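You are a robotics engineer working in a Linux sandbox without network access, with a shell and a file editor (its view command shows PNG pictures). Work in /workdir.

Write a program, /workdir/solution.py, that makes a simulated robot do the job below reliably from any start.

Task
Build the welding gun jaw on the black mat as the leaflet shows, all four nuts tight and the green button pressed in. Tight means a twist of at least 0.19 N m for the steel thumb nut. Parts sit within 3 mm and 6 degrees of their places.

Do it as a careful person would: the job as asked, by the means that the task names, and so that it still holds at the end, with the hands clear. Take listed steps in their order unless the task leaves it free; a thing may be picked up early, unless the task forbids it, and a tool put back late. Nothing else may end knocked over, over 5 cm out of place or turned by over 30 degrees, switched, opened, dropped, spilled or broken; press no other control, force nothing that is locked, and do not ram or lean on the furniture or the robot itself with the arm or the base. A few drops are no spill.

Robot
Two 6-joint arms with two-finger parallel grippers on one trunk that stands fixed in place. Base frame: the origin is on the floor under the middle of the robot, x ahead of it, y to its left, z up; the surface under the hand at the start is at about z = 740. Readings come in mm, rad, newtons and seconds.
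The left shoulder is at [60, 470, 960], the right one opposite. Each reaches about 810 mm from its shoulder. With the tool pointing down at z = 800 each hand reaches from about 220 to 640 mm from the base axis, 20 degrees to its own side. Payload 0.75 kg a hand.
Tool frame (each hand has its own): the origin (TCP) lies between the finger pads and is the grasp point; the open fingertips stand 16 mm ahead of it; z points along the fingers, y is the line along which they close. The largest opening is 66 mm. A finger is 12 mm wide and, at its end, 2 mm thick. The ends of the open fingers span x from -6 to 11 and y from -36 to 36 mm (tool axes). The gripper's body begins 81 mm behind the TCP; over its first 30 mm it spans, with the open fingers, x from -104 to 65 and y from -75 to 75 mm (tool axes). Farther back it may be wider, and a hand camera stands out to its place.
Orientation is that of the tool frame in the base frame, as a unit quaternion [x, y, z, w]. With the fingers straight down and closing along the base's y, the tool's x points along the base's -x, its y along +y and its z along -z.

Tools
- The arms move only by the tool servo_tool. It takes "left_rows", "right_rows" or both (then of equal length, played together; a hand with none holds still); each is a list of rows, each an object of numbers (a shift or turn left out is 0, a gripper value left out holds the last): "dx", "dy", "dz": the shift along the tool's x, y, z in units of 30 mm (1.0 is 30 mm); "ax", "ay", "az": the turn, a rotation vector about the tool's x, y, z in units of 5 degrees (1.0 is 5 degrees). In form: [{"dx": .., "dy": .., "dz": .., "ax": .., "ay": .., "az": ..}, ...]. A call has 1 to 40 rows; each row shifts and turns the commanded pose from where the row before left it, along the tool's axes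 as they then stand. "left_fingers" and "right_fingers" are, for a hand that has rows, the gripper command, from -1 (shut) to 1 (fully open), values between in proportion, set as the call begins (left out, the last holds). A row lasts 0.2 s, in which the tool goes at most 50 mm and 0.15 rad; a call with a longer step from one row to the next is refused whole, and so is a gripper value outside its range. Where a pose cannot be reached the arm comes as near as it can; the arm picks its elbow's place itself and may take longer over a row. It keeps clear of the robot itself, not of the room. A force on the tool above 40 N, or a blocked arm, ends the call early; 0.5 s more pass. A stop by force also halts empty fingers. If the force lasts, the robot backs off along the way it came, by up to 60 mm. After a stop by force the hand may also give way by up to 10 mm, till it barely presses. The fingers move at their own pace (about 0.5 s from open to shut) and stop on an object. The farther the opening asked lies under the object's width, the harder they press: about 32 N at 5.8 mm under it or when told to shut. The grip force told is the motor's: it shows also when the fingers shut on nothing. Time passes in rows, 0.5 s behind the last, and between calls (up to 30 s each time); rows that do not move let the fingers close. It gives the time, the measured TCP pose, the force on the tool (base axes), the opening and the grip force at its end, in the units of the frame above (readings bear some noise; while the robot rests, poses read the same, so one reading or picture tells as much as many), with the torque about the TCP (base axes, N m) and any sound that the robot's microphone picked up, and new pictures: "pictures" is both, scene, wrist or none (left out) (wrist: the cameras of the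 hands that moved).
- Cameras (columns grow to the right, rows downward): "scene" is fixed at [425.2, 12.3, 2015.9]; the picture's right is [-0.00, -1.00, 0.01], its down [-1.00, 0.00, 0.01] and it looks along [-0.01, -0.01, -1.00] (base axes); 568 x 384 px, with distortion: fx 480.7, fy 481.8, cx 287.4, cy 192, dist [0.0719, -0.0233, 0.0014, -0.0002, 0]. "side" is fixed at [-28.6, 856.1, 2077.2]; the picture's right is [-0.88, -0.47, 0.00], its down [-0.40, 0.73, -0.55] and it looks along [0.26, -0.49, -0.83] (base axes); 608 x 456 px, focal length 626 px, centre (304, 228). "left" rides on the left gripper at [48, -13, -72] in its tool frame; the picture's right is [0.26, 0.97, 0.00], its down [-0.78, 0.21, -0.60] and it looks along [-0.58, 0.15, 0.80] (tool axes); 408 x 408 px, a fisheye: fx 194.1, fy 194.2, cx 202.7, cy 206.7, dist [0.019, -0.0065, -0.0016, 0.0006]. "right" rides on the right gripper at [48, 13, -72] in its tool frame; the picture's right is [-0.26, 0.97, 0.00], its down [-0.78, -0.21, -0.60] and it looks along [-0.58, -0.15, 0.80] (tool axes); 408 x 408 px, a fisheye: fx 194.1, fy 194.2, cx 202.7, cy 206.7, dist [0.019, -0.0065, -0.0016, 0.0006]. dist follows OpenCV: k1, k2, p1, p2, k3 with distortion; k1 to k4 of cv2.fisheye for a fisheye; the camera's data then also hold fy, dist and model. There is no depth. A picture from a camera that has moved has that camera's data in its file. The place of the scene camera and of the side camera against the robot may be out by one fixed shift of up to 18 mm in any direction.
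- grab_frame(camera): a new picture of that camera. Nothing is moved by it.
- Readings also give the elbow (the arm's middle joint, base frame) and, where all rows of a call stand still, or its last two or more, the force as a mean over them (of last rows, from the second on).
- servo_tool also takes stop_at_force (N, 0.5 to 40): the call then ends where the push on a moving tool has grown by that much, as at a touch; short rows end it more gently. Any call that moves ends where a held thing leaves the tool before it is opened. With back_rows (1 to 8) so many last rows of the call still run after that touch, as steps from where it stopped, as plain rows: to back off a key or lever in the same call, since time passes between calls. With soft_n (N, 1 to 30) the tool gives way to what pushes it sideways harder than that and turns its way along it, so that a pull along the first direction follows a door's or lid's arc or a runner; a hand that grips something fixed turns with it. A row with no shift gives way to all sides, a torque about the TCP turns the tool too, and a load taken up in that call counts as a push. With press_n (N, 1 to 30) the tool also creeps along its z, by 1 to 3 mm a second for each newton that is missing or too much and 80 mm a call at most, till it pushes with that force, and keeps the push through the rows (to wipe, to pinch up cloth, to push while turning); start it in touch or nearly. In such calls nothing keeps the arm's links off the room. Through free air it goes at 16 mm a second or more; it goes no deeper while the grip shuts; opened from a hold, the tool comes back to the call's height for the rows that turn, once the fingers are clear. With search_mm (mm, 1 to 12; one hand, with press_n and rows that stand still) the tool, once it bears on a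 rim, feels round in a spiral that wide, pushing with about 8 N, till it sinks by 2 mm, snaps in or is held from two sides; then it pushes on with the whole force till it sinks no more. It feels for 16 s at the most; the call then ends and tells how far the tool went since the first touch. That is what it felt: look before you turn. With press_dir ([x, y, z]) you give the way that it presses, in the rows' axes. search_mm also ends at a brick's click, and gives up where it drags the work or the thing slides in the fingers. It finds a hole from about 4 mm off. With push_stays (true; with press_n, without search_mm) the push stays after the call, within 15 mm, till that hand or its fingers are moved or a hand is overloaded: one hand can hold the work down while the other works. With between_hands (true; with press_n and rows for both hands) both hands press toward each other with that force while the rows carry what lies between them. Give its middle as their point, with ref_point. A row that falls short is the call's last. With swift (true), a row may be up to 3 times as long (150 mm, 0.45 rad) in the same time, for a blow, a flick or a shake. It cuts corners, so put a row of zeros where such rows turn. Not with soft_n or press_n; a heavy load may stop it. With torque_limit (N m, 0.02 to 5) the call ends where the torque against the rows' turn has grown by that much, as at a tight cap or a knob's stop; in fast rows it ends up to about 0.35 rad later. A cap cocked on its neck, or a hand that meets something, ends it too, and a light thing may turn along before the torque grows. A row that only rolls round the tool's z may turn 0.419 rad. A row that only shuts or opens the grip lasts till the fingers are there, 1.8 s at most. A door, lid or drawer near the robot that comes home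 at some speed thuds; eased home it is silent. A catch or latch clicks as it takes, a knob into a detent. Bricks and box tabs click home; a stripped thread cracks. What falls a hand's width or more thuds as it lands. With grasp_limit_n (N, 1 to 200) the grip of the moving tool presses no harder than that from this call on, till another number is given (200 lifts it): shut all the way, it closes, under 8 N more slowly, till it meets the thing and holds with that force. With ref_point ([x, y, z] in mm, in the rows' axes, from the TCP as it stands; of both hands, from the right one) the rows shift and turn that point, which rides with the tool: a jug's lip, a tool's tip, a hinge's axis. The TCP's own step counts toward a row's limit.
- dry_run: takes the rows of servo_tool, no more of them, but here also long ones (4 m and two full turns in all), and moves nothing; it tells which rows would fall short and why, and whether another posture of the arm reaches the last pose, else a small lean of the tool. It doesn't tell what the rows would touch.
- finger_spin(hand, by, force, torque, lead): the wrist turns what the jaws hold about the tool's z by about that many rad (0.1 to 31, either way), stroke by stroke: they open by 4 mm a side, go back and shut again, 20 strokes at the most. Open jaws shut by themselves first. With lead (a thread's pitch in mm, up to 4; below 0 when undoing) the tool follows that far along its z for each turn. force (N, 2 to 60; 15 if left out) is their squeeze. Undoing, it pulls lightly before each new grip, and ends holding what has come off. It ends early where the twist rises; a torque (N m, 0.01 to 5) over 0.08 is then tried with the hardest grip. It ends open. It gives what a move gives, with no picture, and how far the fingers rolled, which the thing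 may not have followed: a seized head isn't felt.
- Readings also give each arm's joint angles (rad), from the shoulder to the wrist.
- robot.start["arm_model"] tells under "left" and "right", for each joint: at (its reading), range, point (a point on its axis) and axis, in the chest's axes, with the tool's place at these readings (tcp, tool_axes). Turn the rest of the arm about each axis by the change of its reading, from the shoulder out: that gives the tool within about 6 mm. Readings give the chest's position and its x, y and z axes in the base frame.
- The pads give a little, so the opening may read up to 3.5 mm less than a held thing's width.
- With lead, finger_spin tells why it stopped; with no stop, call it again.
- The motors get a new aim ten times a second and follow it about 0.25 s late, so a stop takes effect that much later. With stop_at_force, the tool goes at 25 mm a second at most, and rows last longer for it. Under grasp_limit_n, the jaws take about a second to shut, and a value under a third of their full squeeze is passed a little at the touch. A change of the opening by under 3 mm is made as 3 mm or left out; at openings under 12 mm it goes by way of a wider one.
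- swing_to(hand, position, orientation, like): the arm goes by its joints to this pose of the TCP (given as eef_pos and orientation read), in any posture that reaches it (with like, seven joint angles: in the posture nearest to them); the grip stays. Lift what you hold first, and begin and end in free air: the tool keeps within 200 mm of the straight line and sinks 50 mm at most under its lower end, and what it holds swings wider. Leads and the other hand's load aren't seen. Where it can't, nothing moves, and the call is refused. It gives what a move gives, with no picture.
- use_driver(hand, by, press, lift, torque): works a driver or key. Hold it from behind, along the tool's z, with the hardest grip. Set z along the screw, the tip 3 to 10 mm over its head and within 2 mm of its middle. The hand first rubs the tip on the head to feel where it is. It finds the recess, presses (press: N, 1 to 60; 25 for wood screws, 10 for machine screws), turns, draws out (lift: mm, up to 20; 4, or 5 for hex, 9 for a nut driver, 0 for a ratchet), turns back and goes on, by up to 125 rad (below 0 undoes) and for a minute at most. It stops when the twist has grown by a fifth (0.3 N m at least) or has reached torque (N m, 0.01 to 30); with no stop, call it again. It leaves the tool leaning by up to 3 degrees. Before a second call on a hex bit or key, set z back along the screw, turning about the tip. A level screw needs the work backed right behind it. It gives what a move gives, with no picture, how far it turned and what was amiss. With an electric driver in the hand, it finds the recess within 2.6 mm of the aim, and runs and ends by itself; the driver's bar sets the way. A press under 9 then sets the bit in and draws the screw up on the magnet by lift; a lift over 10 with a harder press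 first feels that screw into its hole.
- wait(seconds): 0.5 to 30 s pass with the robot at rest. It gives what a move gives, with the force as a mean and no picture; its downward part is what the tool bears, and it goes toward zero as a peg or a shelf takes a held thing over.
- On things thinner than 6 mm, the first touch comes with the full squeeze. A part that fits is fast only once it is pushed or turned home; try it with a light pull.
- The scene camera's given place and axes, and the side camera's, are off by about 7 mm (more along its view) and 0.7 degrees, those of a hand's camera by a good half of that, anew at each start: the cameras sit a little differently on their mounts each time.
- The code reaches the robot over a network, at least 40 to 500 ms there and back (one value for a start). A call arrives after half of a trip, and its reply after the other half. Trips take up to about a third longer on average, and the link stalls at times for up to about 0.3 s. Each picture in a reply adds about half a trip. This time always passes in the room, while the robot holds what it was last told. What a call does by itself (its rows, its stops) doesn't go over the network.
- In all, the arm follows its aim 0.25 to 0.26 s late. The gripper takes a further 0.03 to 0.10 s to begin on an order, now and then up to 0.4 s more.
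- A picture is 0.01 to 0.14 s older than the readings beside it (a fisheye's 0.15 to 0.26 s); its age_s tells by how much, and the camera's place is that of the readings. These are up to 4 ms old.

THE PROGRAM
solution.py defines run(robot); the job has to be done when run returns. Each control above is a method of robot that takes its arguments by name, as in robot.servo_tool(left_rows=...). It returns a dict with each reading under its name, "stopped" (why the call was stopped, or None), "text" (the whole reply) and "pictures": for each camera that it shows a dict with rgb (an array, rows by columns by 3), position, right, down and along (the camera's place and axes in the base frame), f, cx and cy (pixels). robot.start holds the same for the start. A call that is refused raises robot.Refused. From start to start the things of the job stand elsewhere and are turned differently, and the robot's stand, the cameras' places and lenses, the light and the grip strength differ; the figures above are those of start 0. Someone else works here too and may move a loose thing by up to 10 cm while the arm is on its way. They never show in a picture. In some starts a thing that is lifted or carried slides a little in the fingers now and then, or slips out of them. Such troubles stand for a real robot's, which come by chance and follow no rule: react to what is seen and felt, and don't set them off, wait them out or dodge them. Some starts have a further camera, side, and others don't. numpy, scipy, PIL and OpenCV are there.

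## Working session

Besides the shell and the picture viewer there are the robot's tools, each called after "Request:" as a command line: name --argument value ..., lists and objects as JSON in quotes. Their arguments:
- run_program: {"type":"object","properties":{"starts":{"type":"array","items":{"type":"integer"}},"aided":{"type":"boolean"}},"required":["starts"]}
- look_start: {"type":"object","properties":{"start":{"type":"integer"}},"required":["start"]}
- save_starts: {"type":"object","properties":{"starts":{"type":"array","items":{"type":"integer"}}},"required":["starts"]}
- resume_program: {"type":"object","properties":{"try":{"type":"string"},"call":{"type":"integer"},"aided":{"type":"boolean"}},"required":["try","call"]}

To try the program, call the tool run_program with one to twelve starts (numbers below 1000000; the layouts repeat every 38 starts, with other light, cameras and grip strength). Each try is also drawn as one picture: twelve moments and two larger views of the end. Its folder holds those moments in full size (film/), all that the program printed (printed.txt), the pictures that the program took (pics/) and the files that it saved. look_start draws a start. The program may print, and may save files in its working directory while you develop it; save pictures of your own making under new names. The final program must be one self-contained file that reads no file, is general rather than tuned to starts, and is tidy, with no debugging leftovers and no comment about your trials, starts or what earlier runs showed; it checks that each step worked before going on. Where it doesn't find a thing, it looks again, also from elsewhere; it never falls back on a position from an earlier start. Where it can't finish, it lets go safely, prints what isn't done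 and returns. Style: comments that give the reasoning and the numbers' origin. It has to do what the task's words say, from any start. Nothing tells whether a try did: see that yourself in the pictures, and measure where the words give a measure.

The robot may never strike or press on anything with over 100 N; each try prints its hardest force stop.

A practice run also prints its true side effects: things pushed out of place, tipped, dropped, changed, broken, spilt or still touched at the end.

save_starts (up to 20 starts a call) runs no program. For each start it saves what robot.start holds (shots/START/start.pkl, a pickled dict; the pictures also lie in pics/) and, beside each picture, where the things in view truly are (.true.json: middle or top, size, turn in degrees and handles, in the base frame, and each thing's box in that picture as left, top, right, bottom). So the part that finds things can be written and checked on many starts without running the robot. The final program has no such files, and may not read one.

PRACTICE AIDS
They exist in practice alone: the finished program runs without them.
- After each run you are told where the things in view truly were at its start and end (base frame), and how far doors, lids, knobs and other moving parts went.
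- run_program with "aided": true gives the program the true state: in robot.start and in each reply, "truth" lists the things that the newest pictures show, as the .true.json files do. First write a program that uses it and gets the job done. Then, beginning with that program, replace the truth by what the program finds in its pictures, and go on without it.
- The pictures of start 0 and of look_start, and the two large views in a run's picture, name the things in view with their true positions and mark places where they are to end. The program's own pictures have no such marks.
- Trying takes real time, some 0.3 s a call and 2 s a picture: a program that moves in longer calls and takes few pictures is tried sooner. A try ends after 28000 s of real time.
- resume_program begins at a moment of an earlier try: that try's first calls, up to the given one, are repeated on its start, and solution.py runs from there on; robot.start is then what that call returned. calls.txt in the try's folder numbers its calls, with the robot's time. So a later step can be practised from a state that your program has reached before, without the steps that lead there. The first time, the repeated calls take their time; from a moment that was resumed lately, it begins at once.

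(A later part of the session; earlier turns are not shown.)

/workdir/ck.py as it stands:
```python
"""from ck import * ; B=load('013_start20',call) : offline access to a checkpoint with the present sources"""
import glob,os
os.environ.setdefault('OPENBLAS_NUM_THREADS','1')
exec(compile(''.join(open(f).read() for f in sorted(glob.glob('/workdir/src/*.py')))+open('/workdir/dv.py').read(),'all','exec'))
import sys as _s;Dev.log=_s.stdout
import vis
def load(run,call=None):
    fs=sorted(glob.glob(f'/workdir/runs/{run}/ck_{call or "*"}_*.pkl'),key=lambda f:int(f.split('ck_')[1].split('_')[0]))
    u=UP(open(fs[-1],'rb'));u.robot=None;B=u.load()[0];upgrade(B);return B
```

View /workdir/v/a.png

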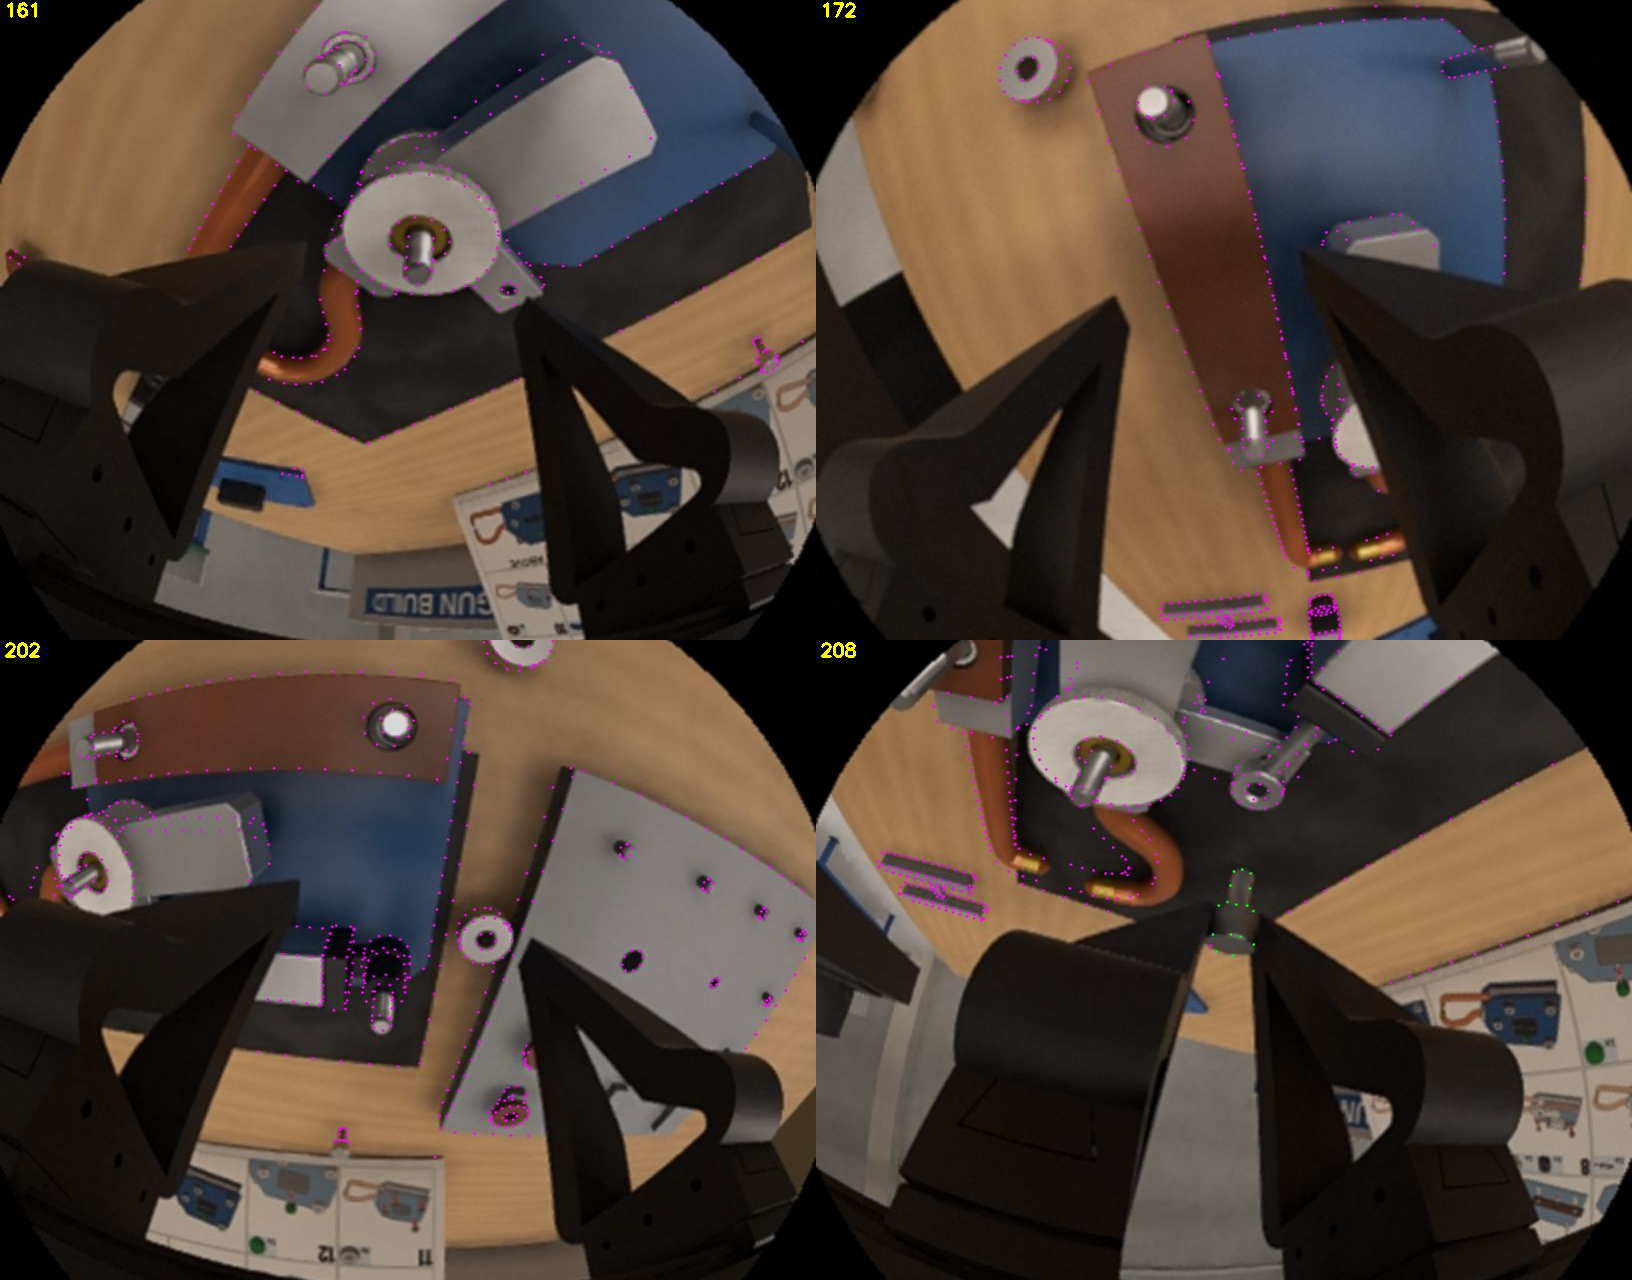

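```bash
cd /workdir; sed -n '/^class Finder/,$p' src/g_finder.py
```

```text
class Finder(Scene):
    LOOSE = spread((3, 3, 2.5), (2.5, 2.5, 2))

    def __init__(self):
        super().__init__()
        self.bench = None  # the corners of the bench top
        self.unknown = []  # places where something shows that is none of the known things
        self.vacant = []  # places where a close look has found no part
        self.phantoms = []  # (kind, place) of likenesses on which the fingers have shut without meeting anything
        self.ghosts = []  # what is yet to be built, and the way there

    def settle(self, views):
        """Steadies the views that show known things, the most telling ones first."""
        sure = [thing for thing in self.things if thing.sure]
        amount = lambda view: sum(len(lines["points"]) for *_, lines in self.sightings(view, [t for t in sure if t not in view.used], 330))
        for count, view in sorted(((amount(view), view) for view in views), key=lambda pair: -pair[0]):
            if count > 30:
                self.steady(view)

    def start_over(self):
        """Fits all pictures anew to all that has been found, since early fits to few lines can have gone astray."""
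        self.P[:] = 0
        for member in self.members:
            self.P[member.slot, member.slot] = member.prior
        for arm in {view.arm for view in self.views}:
            present = arm.q
            arm.tool.errors.values[:] = 0
            arm.tool.absorb(-arm.tool.rest)
            for view in self.views:
                if view.arm is arm:
                    arm.tool.moved_to(view.q)
                    view.frame.reset(np.eye(4), np.zeros((6, 6)), arm.camera)
                    view.frame.hang_on(None)
                    view.used = set()
            arm.tool.moved_to(present)
        self.settle(self.views)

    def facing(self, thing, views, most=6):
        """The views that show most of a thing."""
        seen = [(sum(1 / norm(lines["points"] - view.eye) ** 2), view) for v in views for view, _, lines in self.sightings(v, [thing])]
        return [view for _, view in sorted(seen, key=lambda pair: -pair[0])[:most]]

    def find_base(self, views):
        """The first things to be found, in pictures whose poses are still several degrees off."""
        rough, tried = RESTING + spread((10, 10, 0.5), (0, 0, 3)), []
        for _, T in Relief(views).search(BASE, np.eye(3), 2, self.random, [], "black")[:4]:
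            plate = self.put(BASE, T, rough)
            shares = [(self.fit([view], [plate]).share(), view) for view in self.facing(plate, views, 4)]
            self.forget(plate)
            if shares:
                tried.append((np.mean([share for share, _ in shares]), T, max(shares, key=lambda pair: pair[0])[1]))
        share, T, view = max(tried, key=lambda entry: entry[0], default=(0, None, None))
        if share > 0.55:
            plate = self.put(BASE, T, rough)
            plate.prior = RESTING + spread((3.5, 3.5, 0.5), (0, 0, 2))
            self.steady(view)
            self.settle(self.facing(plate, [other for other in views if other.arm is view.arm], 4))
        return share > 0.55

    def overlap(self, kind, T, leave_out=()):
        """The share of a thing that would lie inside known things."""
        skin = kind.shape.skin[::1 + len(kind.shape.skin) // 300]
        points = apply(T, skin[:, :3] - 1.5 * skin[:, 3:])
        inside = np.zeros(len(points), bool)
        for thing in self.things:
            if thing not in leave_out and norm(thing.middle - apply(T, kind.shape.middle)) < thing.shape.radius + kind.shape.radius:
                inside |= thing.shape.sunk(apply(inverse(thing.T), points), 1)
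        return inside.mean()

    def find_leaflet(self, relief):
        """The leaflet stands about a hand's width behind the mat, where the wood ends along a line of its width."""
        seen = relief.layer("seen", 0)
        wood = 2 * relief.layer("wood", 0) - seen / (seen + 0.1)  # 1 on wood, -1 off it, 0 where no picture shows
        probes = np.add.outer(np.arange(-245, 246, 10), 1j * np.array([-12, -4, 4, 12])).ravel()
        signs = np.where((abs(probes.real) < 210) & (probes.imag > 0), -1, 1)
        behind = apply(self.one(BASE).T, (105, 225, 0))[:2]
        best = np.r_[behind, heading(self.one(BASE).T)][None]
        for width in (1, 0.2, 0.05):
            poses = best[np.arange(9000) % len(best)] + self.random.uniform(-width, width, (9000, 3)) * (70, 190, 0.4)
            cells = ((poses[:, :2] - relief.CORNER) @ (1, 1j) + np.exp(1j * poses[:, 2]) * probes[:, None]).T / Sheet.CELL
            scores = cv2.remap(wood, cells.imag.astype(np.float32), cells.real.astype(np.float32), cv2.INTER_LINEAR) @ signs
            best = poses[np.argsort(0.03 * norm(poses[:, :2] - behind) - scores)[:10]]
        self.put(LEAFLET, flat_pose(*best[0, :2], TABLE, best[0, 2]), RESTING).sure = False

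    def find_large(self, kind, relief, views):
        """Looks for one more thing of a large kind."""
        guesses = [(merit, T) for R in kind.rests for level in ((0, 12) if kind is STRIP else (0,))
                   for merit, T in relief.search(kind, R, level, self.random, self.things, "wood" if kind is MAT else None)]
        if kind is RACK:  # its strips hide most of it, but tell where it may be
            guesses += [(0.5, flat_pose(*apply(strip.T, (0, y, 0))[:2], TABLE, heading(strip.T)))
                        for strip in self.all(STRIP) for y in (-29, 29) if strip.middle[2] > TABLE + 12]
        vacant = lambda T: kind is MAT or self.overlap(kind, T) < 0.12 and all(
            norm((twin.middle - apply(T, kind.shape.middle))[:2]) > 20 for twin in self.all(kind))
        guesses = sorted((guess for guess in guesses if vacant(guess[1])), key=lambda guess: -guess[0])
        level = RESTING + spread((3.5, 3.5, 0), (0, 0, 2))
        tried = []
        for merit, T in guesses[:6]:
            if merit > max(0.05, 0.7 * guesses[0][0]):
                # First as lying level; only if that fits badly as leaning on something.
                for handicap, covariance in ((0, level), (0.06, self.LOOSE), (0.08, 9 * self.LOOSE))[:3 if kind in MOVABLE else 1]:
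                    thing = self.put(kind, T, about_middle(kind, T, covariance))
                    match = self.fit(self.facing(thing, views, 4), [thing])
                    self.forget(thing)
                    found = nudged(T, match.steps.reshape(-1, 6).mean(0)) if match and handicap else T
                    if match and vacant(found):
                        tried.append((match.share() + 0.6 * merit - handicap, match.share(), found, self.LOOSE if handicap else level))
                    if not match or match.share() > 0.75:
                        break
        _, share, T, covariance = max(tried, key=lambda entry: entry[0], default=(0, 0, None, None))
        if share < (0.3 if kind is RACK else 0.5):  # the rack is only kept clear of
            return None
        thing = self.put(kind, T, about_middle(kind, T, covariance))
        match = self.fit(self.facing(thing, views, 6), [thing])
        match.keep()
        thing.sure = kind is not RACK
        return thing

    def find_furniture(self):
        """Finds the large things in the first round of pictures, each find steadying the pictures for the next."""
        if not self.find_base(self.views):
            return False
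        for kinds in ((MAT,), (TRAY, STRAIGHT, HOOKED), (TOP, STRIP, STRIP, CYLINDER), (TRAY, STRAIGHT, HOOKED, TOP, STRIP, CYLINDER, RACK)):
            if RACK in kinds:
                self.start_over()
            else:
                self.settle([view for view in self.views if TOP in kinds or view.arm.side == "left"])
            steadied = {view.arm for view in self.views if view.used}
            views = [view for view in self.views if view.arm in steadied]
            relief = Relief(views)
            for kind in kinds:
                if self.lacking([kind]):
                    self.find_large(kind, relief, views)
        if self.lacking([MAT]):  # it lies under the plate, also where it doesn't show well
            self.put(MAT, self.one(BASE).T @ pose((124.5, 49.5, -2.2)), RESTING).sure = False
        self.find_leaflet(relief)
        self.bench = relief.bench()
        return True

    def supports(self, place, radius=9):
        """The heights above the bench of what a small thing at this place could stand on, or in."""
        around = np.vstack([place * (1, 1, 0), place * (1, 1, 0) + radius * circle(Z, 6)])
        heights = np.arange(62, -1, -0.5)
        column = (around[:, None] + (TABLE + heights[:, None]) * Z).reshape(-1, 3)
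        solid = np.zeros(len(column), bool)
        levels = set()
        for thing in self.things:
            if thing.kind not in (LEAFLET, *SMALL) and norm((thing.middle - place)[:2]) < thing.shape.radius + radius:
                solid |= thing.shape.depth(apply(inverse(thing.T), column)) < 0
                for x, y, z0, z1, _ in thing.shape.bores:
                    if norm((apply(thing.T, (x, y, z1)) - place)[:2]) < radius:
                        levels |= {thing.T[2, 3] - TABLE + z for z in (z0, z0 + 5)}
        solid[len(heights) - 1::len(heights)] = True
        levels |= set(heights[solid.reshape(len(around), -1).argmax(1)])
        levels = sorted(levels)
        return [level for k, level in enumerate(levels) if k == 0 or level - levels[k - 1] > 1.4]

    def oddities(self, relief, things):
        """Places (x, y, z) where all pictures show something that is not known, the clearest first."""
        for sheet in relief.sheets:
            sheet.mark_odd(things, self.bench)
        levels, layers = (8, 16, 26, 36, 46, 56), []
        ground = Ground([thing for thing in things if thing.kind not in (*SMALL, LEAFLET)])
        places = relief.places(np.argwhere(np.ones(relief.SIZE)))
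        floor = ground.under(places, 12).reshape(relief.SIZE) - TABLE
        for level in levels:
            seen = relief.gather([sheet.weight * (1 - sheet.blind) for sheet in relief.sheets], level)
            odd = relief.gather([sheet.weight * (1 - sheet.blind) * cv2.GaussianBlur(sheet.odd, (0, 0), 2) for sheet in relief.sheets], level)
            layers.append(odd / (seen + 0.35) * (level < floor + 20) * (floor < 70))  # nothing floats; the platform is higher
        best, level = np.max(layers, 0), np.argmax(layers, 0)
        inner = cv2.fillConvexPoly(np.zeros(relief.SIZE, np.uint8), relief.cells(self.bench), 1)
        best *= cv2.erode(inner, np.ones((5, 5)))
        cells = np.argwhere((best >= cv2.dilate(best, np.ones((13, 13)))) & (best > 0.22))
        cells = cells[np.argsort(-best[tuple(cells.T)])[:40]]
        return [(best[tuple(cell)], np.r_[relief.places(cell), TABLE + levels[level[tuple(cell)]]]) for cell in cells]

    def guesses(self, glances, place, kinds, leaning):
        """(merit, kind, T) for each way in which a thing of these kinds could be at a place, best first.

        Those of the kinds in leaning may also lean on an edge or in a hole.
        """
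        levels, found = self.supports(place), []
        for kind in kinds:
            steps = np.arange(-6, 7) * 1.5 if kind is not WHITE_WASHER else np.arange(-14, 15) * 2.0
            grid = np.array(list(itertools.product(steps, steps, np.array(levels) - levels[0])))
            if sum(np.maximum(glance.paint(kind.shape.paint[0])[36:-36, 36:-36], 0).sum() for glance in glances) < 6 * len(glances):
                continue
            leans = (32, 60, 120, 148)[:4 - 2 * kind.two_faced] if kind in leaning and len(levels) > 1 else ()
            for R in kind.rests + [rot(Y * lean * DEG) for lean in leans]:
                yaws = [0] if abs(R[2, 2]) > 0.99 else np.arange(0, 180 if kind.two_faced else 360, 30) * DEG
                best = []
                for yaw in yaws:
                    T = kind.resting(rot(Z * yaw) @ R, *place[:2], TABLE + levels[0])
                    merits = sum(glance.merits(kind, T, grid) for glance in glances)
                    best.append((merits.max(), kind, shifted(T, grid[merits.argmax()])))
                found.append(max(best, key=lambda guess: guess[0]))
        return sorted(found, key=lambda guess: -guess[0])

    def identify(self, sheets, place, kinds, leaning=(NUT,)):
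        """What is at a place: (merit per picture, share of its lines seen, kind, T) for the likeliest answers."""
        others = [(t.shape, t.T) for t in self.things if t.kind is not MAT]
        top = max((TABLE + level + 4 for level in self.supports(place) if level < 30), default=0)
        around = np.r_[place[:2], max(place[2], top)] + 8 * np.vstack([circle(Z, 4), Z])
        sheets = [(sheet.view.sees(around, others).mean() ** 2 / norm(place - sheet.eye), sheet) for sheet in sheets]
        sheets = [sheet for worth, sheet in sorted(sheets, key=lambda pair: -pair[0])[:4] if worth > 1 / 450]
        if not sheets:
            return []
        glances, answers = [Glance(sheet, place) for sheet in sheets], []
        guesses = [guess for guess in self.guesses(glances, place, kinds, leaning) if self.overlap(*guess[1:]) < 0.35]
        guesses = [guess for k, guess in enumerate(guesses) if sum(other[1] is guess[1] for other in guesses[:k]) < 4]
        for merit, kind, T in guesses[:6]:
            if merit > 0.5 * max(guesses[0][0], 0):
                upright = abs(T[2, 2]) > 0.99
                thing = self.put(kind, T, about_middle(kind, T, spread((1.2, 1.2, 1.5), (2, 2, 0) if upright else 9)))
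                match = self.fit([sheet.view for sheet in sheets], [thing], least=3)
                self.forget(thing)
                if match:
                    T = nudged(T, match.steps.reshape(-1, 6).mean(0))
                    merit = sum(glance.merits(kind, T, np.zeros((1, 3)), others)[0] for glance in glances)
                    answers.append((merit / len(glances), match.share(), kind, T))
        return sorted(answers, key=lambda answer: -answer[0])

    def confirm(self, thing):
        """Decides afresh, from the present close pictures, whether a small part is at its place and how it lies.

        If another kind of part is there instead, that one is added.
        """
        others = [other for other in self.things if other is not thing]
        sheets = [Sheet(view) for view in self.views]
        for sheet in sheets:
            sheet.mark_odd(others, self.bench)
        self.things.remove(thing)
        answers = self.identify(sheets, thing.middle, SMALL, SMALL)
        # From this near, a true part shows about 0.8 of its lines, and a chance likeness under 0.5.
        # A hole in bare metal looks like a pin's head, and one part too many has to be very plain.
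        least = lambda kind: 40 if not self.lacking([kind]) else 25 if kind in (PIN, NUT) else 12
        expected = lambda merit, kind: kind is thing.kind and not thing.doubtful and merit > 25
        answers = sorted(((merit * share, kind, T) for merit, share, kind, T in answers if merit > least(kind) and self.has_room(kind, T)
                          and share > (0.4 if expected(merit, kind) else 0.5 if merit > 45 else 0.6)), key=lambda answer: -answer[0])
        self.things.append(thing)
        if not answers:
            return False
        _, kind, T = next((answer for answer in answers if answer[1] is thing.kind and answer[0] > 0.65 * answers[0][0]), answers[0])
        found = thing if kind is thing.kind else self.put(kind, T, RESTING)
        # The bench's height is known better than a picture tells that of a part on it.
        above = apply(T, kind.shape.cloud)[:, 2].min() - TABLE
        on_bench = abs(above) < 2.5 and self.supports(apply(T, kind.shape.middle)) == [0]
        T = shifted(T, -above * on_bench * Z)
        found.reset(T, about_middle(kind, T, spread((1, 1, 0.3 if on_bench else 1), (1, 1, 0) if abs(T[2, 2]) > 0.99 else 4)))
        if found is not thing:
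            self.things.remove(thing)
        if match := self.fit(self.views, [found], least=3):
            match.keep()
        if found is not thing:
            self.things.append(thing)
        found.doubtful = False
        return found is thing

    def turn_about(self, thing):
        """Settles on which side and which way round a thing with a square body lies; only its ends tell."""
        def share(T):
            thing.local = T
            match = self.fit(self.views, [thing], least=3)
            return match.share() if match else 0

        centre = pose(thing.kind.centre)
        thing.local = max([thing.local @ centre @ pose(R=R @ rot(Z * turn)) @ inverse(centre) for R in thing.kind.rests for turn in (0, np.pi)], key=share)

    def has_room(self, kind, T):
        """Whether a small part could be at T among the known things."""
        middle, top = apply(T, kind.shape.middle), apply(T, kind.shape.cloud)[:, 2].max()
        mouths = [apply(thing.T, (x, y, z1)) for thing in self.all(*LARGE, TRAY) for x, y, _, z1, _ in thing.shape.bores]
        if any(norm((mouth - middle)[:2]) < 5 and top < mouth[2] + 2.5 for mouth in mouths):  # that is the dark hole itself
            return False
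        if any(other is kind and norm(place - middle) < 8 for other, place in self.phantoms):
            return False
        return self.overlap(kind, T) < 0.3 and all(norm(thing.middle - middle) > 11 for thing in self.all(*SMALL) if not thing.built)

    def lacking(self, kinds):
        return [kind for kind in kinds for _ in range(kind.count - len(self.all(kind)))]

    def find_small(self, relief):
        """Adds the small parts that are lacking and show in a relief."""
        odd = self.oddities(relief, self.things)
        lacking = set(self.lacking(SMALL))
        tries = [(place, lacking) for _, place in odd]
        # Washers hardly stand out of the tray, but its stands are made for them.
        tries += [(apply(tray.T, (x, y, 29)), lacking & {WHITE_WASHER, BROWN_WASHER}) for tray in self.all(TRAY) for x, y, _ in TRAY_STANDS]
        answers = [(*answer, k) for k, (place, kinds) in enumerate(tries) for answer in self.identify(relief.sheets, place, kinds)]
        explained = set()
        for merit, share, kind, T, k in sorted(answers, key=lambda answer: -answer[0]):
            doubtful = merit < 25 or share < 0.65
            ruled_out = doubtful and any(norm(place - apply(T, kind.shape.middle)) < 14 for place in self.vacant)
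            if merit > 4 and share > 0.3 and self.lacking([kind]) and k not in explained and not ruled_out and self.has_room(kind, T):
                thing = self.put(kind, T, about_middle(kind, T, spread(1, (1.5, 1.5, 0) if abs(T[2, 2]) > 0.99 else 5)))
                thing.sure, thing.doubtful = False, doubtful
                explained.add(k)
        self.unknown = self.unexplained([place for _, place in odd] + self.unknown)

    def unexplained(self, places):
        """Those of places that no small part, close look or earlier one of them accounts for."""
        accounted = [(thing.middle, thing.shape.radius + 4) for thing in self.all(*SMALL) if not thing.doubtful] + [(place, 14) for place in self.vacant]
        left = []
        for place in places:
            if all(norm((place - other)[:2]) > radius for other, radius in accounted):
                left.append(place)
                accounted.append((place, 14))
        return left


def about_middle(kind, T, covariance):
    """The covariance of a pose whose turns are about the thing's middle, not its origin."""
    M = carry(-T[:3, :3] @ kind.shape.middle)
    return M @ covariance @ M.T
```

```bash
cd /workdir; for d in runs/04[0-3]_start*; do n=$(grep -c "gate 20 " $d/log.txt); [ $n -gt 0 ] && echo "$d n=$n $(grep -m1 'gate 20 ' $d/log.txt | sed 's/.*gate/gate/') | $(grep 'gate 20 ' $d/log.txt | tail -1| sed 's/.*gate 20//')"; done; sed -n '/SEAT 0/,/SEAT 1 /p' runs/043_start14/log.txt | grep -v "    o" | cut -c1-220 | head -30
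```

```text
runs/040_start14 n=4 gate 20 h 18.7 miss [ 1.35 -1.59  1.56  0.87 -0.25] |  h 17.5 miss [ 2.38 -0.73 -0.64  0.35 -0.26]
runs/040_start2 n=4 gate 20 h 22.1 miss [-0.74 -1.14  0.96  2.79 -0.11] |  h 17.4 miss [-0.12  0.75  0.15  2.49 -0.32]
runs/040_start22 n=2 gate 20 h 21.8 miss [-0.04  0.68 -0.03 -0.12 -0.1 ] |  h 15.5 miss [ 1.34  0.69 -0.4  -1.97 -0.18]
runs/040_start30 n=2 gate 20 h 23.4 miss [-0.61  0.11  0.02  0.33 -0.08] |  h 17.1 miss [-0.12 -0.37 -0.04  0.32 -0.12]
runs/042_start0 n=3 gate 20 h 22.9 miss [ 0.34  1.03 -0.16 -0.5   0.6 ] |  h 14.9 miss [ 0.36 -0.1  -0.51 -0.86  0.17]
runs/042_start12 n=4 gate 20 h 24.8 miss [ 1.02  0.67  0.05 -0.83  0.16] |  h 14.5 miss [ 0.15 -0.13 -1.19 -0.93  0.17]
runs/042_start14 n=2 gate 20 h 22.8 miss [ 0.77  0.53  0.32 -0.04  0.02] |  h 15.5 miss [0.13 0.23 0.64 0.15 0.13]
runs/042_start16 n=8 gate 20 h 20.0 miss [ 1.88 -1.12 -0.04 -0.78 -0.3 ] |  h 16.9 miss [ 1.2  -0.2   0.94 -2.35 -0.29]
runs/042_start20 n=2 gate 20 h 22.7 miss [ 1.48 -0.32 -0.91 -0.93  0.14] |  h 15.6 miss [ 0.51 -0.94 -1.57 -1.9   0.08]
runs/042_start23 n=2 gate 20 h 20.5 miss [ 1.29 -0.21 -0.04  0.41 -0.21] |  h 16.3 miss [1.39 0.61 0.23 0.41 0.02]
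runs/042_start30 n=8 gate 20 h 20.0 miss [ 1.88  1.84 -0.16  0.06 -0.31] |  h 15.8 miss [ 0.62 -0.77 -2.53 -0.19 -0.24]
runs/042_start31 n=5 gate 20 h 21.7 miss [ 0.84  1.29 -0.22 -0.27 -0.16] |  h 15.2 miss [ 0.73 -0.28 -1.34 -1.49 -0.33]
runs/042_start7 n=2 gate 20 h 23.1 miss [ 0.88 -0.44 -0.7   0.02 -0.25] |  h 14.9 miss [ 0.21 -0.49 -1.15  0.   -0.03]
runs/043_start14 n=3 gate 20 h 20.7 miss [ 0.24 -0.93 -0.01  0.12 -0.16] |  h 17.6 miss [ 0.69  0.33  0.06 -0.11  0.08]
runs/043_start33 n=30 gate 20 h 23.9 miss [ 4.73 -3.98  0.61 -1.19 -0.56] |  h 15.7 miss [ 9.47 10.11  0.66 -1.64 -0.77]
runs/043_start5 n=2 gate 20 h 24.0 miss [ 0.54  0.48 -0.38  0.35  0.15] |  h 17.5 miss [ 0.38  0.53 -0.24  0.42 -0.09]
[69 274s] SEAT 0 brass bush wall 247 cpu 57
[73 293s]   confirm brass bush True [480. 241. 747.] [('bush', 66, 0.61, 79)] cpu0.4
[73 293s]   plan NONE cpu1.2
[73 293s]   plan left g0 cost 3.90 tilt 5 q6 71 open 34 rise 0.0  -> spot [480. 580. 749.] tilt 8 q6 72 open 34 rise 0.0  cpu4.1
[74 304s]    track brass bush 0.00
[74 304s]   TROUBLE the brass bush has moved
[80 316s]   WORK at [454.1 175. ] -89.7 cpu0.2
[82 324s]   confirm brass bush True [480. 242. 747.] [('bush', 66, 0.65, 79)] cpu0.3
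[82 324s]   plan NONE cpu0.9
[82 324s]   plan left g0 cost 3.91 tilt 5 q6 -110 open 34 rise 0.0  -> spot [480. 580. 749.] tilt 8 q6 53 open 34 rise 0.0  cpu3.5
[83 334s]    track brass bush 0.00
[83 334s]   TROUBLE the brass bush has moved
[89 347s]   WORK at [454.1 175.2] -89.8 cpu0.3
[91 354s]   confirm brass bush True [480. 242. 748.] [('bush', 65, 0.58, 85)] cpu0.4
[91 354s]   plan NONE cpu1.1
[91 354s]   plan left g0 cost 4.26 tilt 15 q6 98 open 34 rise 0.0  -> spot [480. 580. 749.] tilt 23 q6 100 open 34 rise 0.0  cpu4.6
[92 366s]    track brass bush 0.00
[92 366s]   TROUBLE the brass bush has moved
[98 378s]   WORK at [454.1 175.3] -89.7 cpu0.3
[100 386s]   confirm brass bush True [480. 243. 749.] [('bush', 66, 0.61, 78), ('bush', 25, 0.33, 1)] cpu0.4
[100 386s]   plan left g0 cost 3.81 tilt 27 q6 -82 open 34 rise 0.0  -> GOAL [505.  55. 751.] tilt 52 q6 -122 open 34 rise 0.0  cpu1.1
[100 386s]   plan left g0 cost 3.47 tilt 27 q6 -82 open 34 rise 0.0  -> spot [470. 590. 740.] tilt 52 q6 146 open 34 rise 0.0  cpu3.7
[101 399s]    track brass bush 0.00
[101 399s]   TROUBLE the brass bush has moved
[107 412s]   WORK at [454.1 175.1] -89.7 cpu0.3
[109 420s]   confirm brass bush True [481. 242. 747.] [('bush', 63, 0.55, 81)] cpu0.4
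[109 420s]   plan NONE cpu1.0
[109 420s]   plan left g0 cost 4.36 tilt 25 q6 -125 open 34 rise 0.0  -> spot [480. 580. 749.] tilt 15 q6 86 open 34 rise 0.0  cpu4.6
[110 430s]    track brass bush 0.00
[110 430s]   TROUBLE the brass bush has movedgrep: runs/041_start20/log.txt: No such file or directory
bash: [: -gt: unary operator expected
grep: runs/041_start22/log.txt: No such file or directory
bash: [: -gt: unary operator expected
grep: runs/041_start8/log.txt: No such file or directory
bash: [: -gt: unary operator expected
```

```bash
cd /workdir; ls runs/043_start14/cf_*; cat t63.py; cat t64.py
```

```text
runs/043_start14/cf_100.pkl
runs/043_start14/cf_109.pkl
runs/043_start14/cf_118.pkl
runs/043_start14/cf_128.pkl
runs/043_start14/cf_143.pkl
runs/043_start14/cf_30.pkl
runs/043_start14/cf_32.pkl
runs/043_start14/cf_34.pkl
runs/043_start14/cf_73.pkl
runs/043_start14/cf_82.pkl
runs/043_start14/cf_91.pkl
from ck import *
u=UP(open(sys.argv[1],'rb'));u.robot=None;S,t=u.load()
print(t.kind.name,t.middle,S.supports(t.middle))
others=[o for o in S.things if o is not t];sheets=[Sheet(v) for v in S.views]
for sh in sheets: sh.mark_odd(others,S.bench)
S.things.remove(t)
gl=[Glance(sh,t.middle) for sh in sheets]
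for m,k,T in S.guesses(gl,t.middle,SMALL,SMALL)[:22]: print(round(float(m)),k.name,round(np.arccos(T[2,2])/DEG),apply(T,k.shape.middle).round())
ims=[]
for g in gl:
    c=g.centre.astype(int);ims.append(cv2.resize(g.view.rgb[max(c[1]-50,0):c[1]+50,c[0]-50:c[0]+50],(400,400),interpolation=cv2.INTER_CUBIC))
    for a in (g.odd,(g.paint('white')+1)/2): ims.append(cv2.resize(np.dstack([np.uint8(np.clip(a,0,1)*255)]*3),(400,400)))
vis.save('a',vis.mont(ims,3))
from ck import *
for f in sys.argv[1:]:
    u=UP(open(f,'rb'));u.robot=None;S,t=u.load();S.phantoms=[];print(f[5:],end=' ');S.confirm(t)
```

```bash
cd /workdir; python3 t63.py runs/043_start14/cf_73.pkl; python3 t64.py runs/043_start14/cf_{73,82,91,100,109,118}.pkl; sed -n '/^class Glance/,/^class Finder/p' src/g_finder.py
```

```text
brass bush [480.31 241.42 746.72] [np.float64(-0.5)]
91 brass bush 90 [480. 243. 748.]
42 brass bush 0 [482. 240. 754.]
-18 link pin 180 [485. 241. 751.]
-22 link pin 74 [471. 232. 745.]
-25 link pin 0 [489. 241. 751.]
-27 link pin 90 [489. 237. 746.]
-27 thumb nut 52 [483. 247. 751.]
-32 thumb nut 0 [483. 246. 747.]
-40 thumb nut 90 [483. 249. 752.]
-46 thumb nut 180 [479. 243. 747.]
-55 black spacer 0 [474. 249. 748.]
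-58 black spacer 90 [479. 234. 748.]
-73 white sleeve 90 [479. 240. 746.]
-83 white sleeve 0 [482. 237. 754.]
-162 white washer 0 [452. 213. 742.]
043_start14/cf_73.pkl [0 0s]   confirm brass bush True [480. 241. 747.] [('bush', 66, 0.61, 79)] cpu0.4
043_start14/cf_82.pkl [0 0s]   confirm brass bush True [480. 242. 747.] [('bush', 66, 0.65, 79)] cpu0.5
043_start14/cf_91.pkl [0 0s]   confirm brass bush True [480. 242. 748.] [('bush', 65, 0.58, 85)] cpu0.4
043_start14/cf_100.pkl [0 0s]   confirm brass bush True [480. 243. 749.] [('bush', 66, 0.61, 78), ('bush', 25, 0.33, 1)] cpu0.5
043_start14/cf_109.pkl [0 0s]   confirm brass bush True [481. 242. 747.] [('bush', 63, 0.55, 81)] cpu0.5
043_start14/cf_118.pkl [0 0s]   confirm brass bush True [480. 243. 748.] [('bush', 63, 0.63, 80)] cpu0.4
class Glance:
    """The part of a picture round one place, for trying out what small thing might be there."""
    HALF = 52

    def __init__(self, sheet, place):
        view = self.view = sheet.view
        self.scale = min(1.0, 1.1 * norm(place - view.eye) / view.focal[0])  # close pictures are scaled down to about 1 px a mm
        self.centre = view.pixels(place)
        steps = np.arange(-self.HALF, self.HALF + 1) / self.scale
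        pixels = (self.centre + np.stack(np.meshgrid(steps, steps), -1)).astype(np.float32)
        rgb = cv2.remap(view.rgb, pixels, None, cv2.INTER_LINEAR)
        self.tint = tints(rgb, view.arm.wood)
        self.edges = cv2.GaussianBlur(edge_field(rgb.astype(np.float32) @ View.MIX.T, view.clarity), (3, 3), 0.5)
        cells = ((view.on_level(pixels, TABLE) - sheet.eye)[..., 1::-1] / Sheet.CELL + Sheet.HALF).astype(np.float32)
        self.odd = cv2.remap(cv2.dilate(sheet.odd, np.ones((2, 2))), cells, None, cv2.INTER_LINEAR)
        self.free = cv2.remap(sheet.weight, cells, None, cv2.INTER_NEAREST) > 0
        self.edges *= (self.free * (0.35 + 0.65 * cv2.dilate(self.odd, np.ones((5, 5)))))[..., None]
        self.paints = {}

    def spot(self, points):
        return (self.view.pixels(points) - self.centre) * self.scale + self.HALF

    def paint(self, name):
        if name not in self.paints:
            # Bare metal mirrors its surroundings, so a wall that doesn't stand out says little against it.
            doubt = 0.15 if name == "steel" else 0.4
            fits = likeness(self.tint, name)
            self.paints[name] = ((fits * self.odd * (1 + doubt) - doubt - 0.5 * (1 - fits) * self.odd) * self.free).astype(np.float32)
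        return self.paints[name]

    def merits(self, kind, T, shifts, others=()):
        """The evidence, in px of clear edge, for a thing of this kind at T shifted by each of shifts."""
        shape, view, eye = kind.shape, self.view, apply(inverse(T), self.view.eye)
        lines = view.lines_of(shape, T)
        skin, slant = apply(T, shape.skin[:, :3]), (shape.skin[:, 3:] * unit(eye - shape.skin[:, :3])).sum(1)
        points = np.vstack([lines["points"], skin])
        shown = np.r_[np.ones(len(lines["points"]), bool), slant > 0.25] & ~shape.hides(apply(inverse(T), points), eye)
        if others:
            shown[shown] = view.sees(points[shown], others)
        lines, facing = some(lines, shown[:len(lines["points"])]), shown[len(lines["points"]):]
        per_mm = self.scale * view.focal[0] / norm(eye - shape.middle)
        _, normals, _ = view.across(lines["points"], lines["tangents"])
        lengths = 2.5 * per_mm * norm(np.cross(lines["tangents"], unit(lines["points"] - view.eye)))
        middle = apply(T, shape.middle)
        moves = (self.spot(middle + shifts) - self.spot(middle))[:, None]
        total = (((View.sample(self.edges, self.spot(lines["points"]) + moves) * doubled(normals)).sum(-1) - 0.14) * lengths).sum(1)
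        if facing.any():
            area = cv2.contourArea(cv2.convexHull(self.spot(skin).astype(np.float32))) * facing.sum() / (slant > 0.25).sum()
            total += 0.13 * area * View.sample(self.paint(shape.paint[0]), self.spot(skin[facing]) + moves) @ (slant[facing] / slant[facing].sum())
        return total


class Finder(Scene):
```

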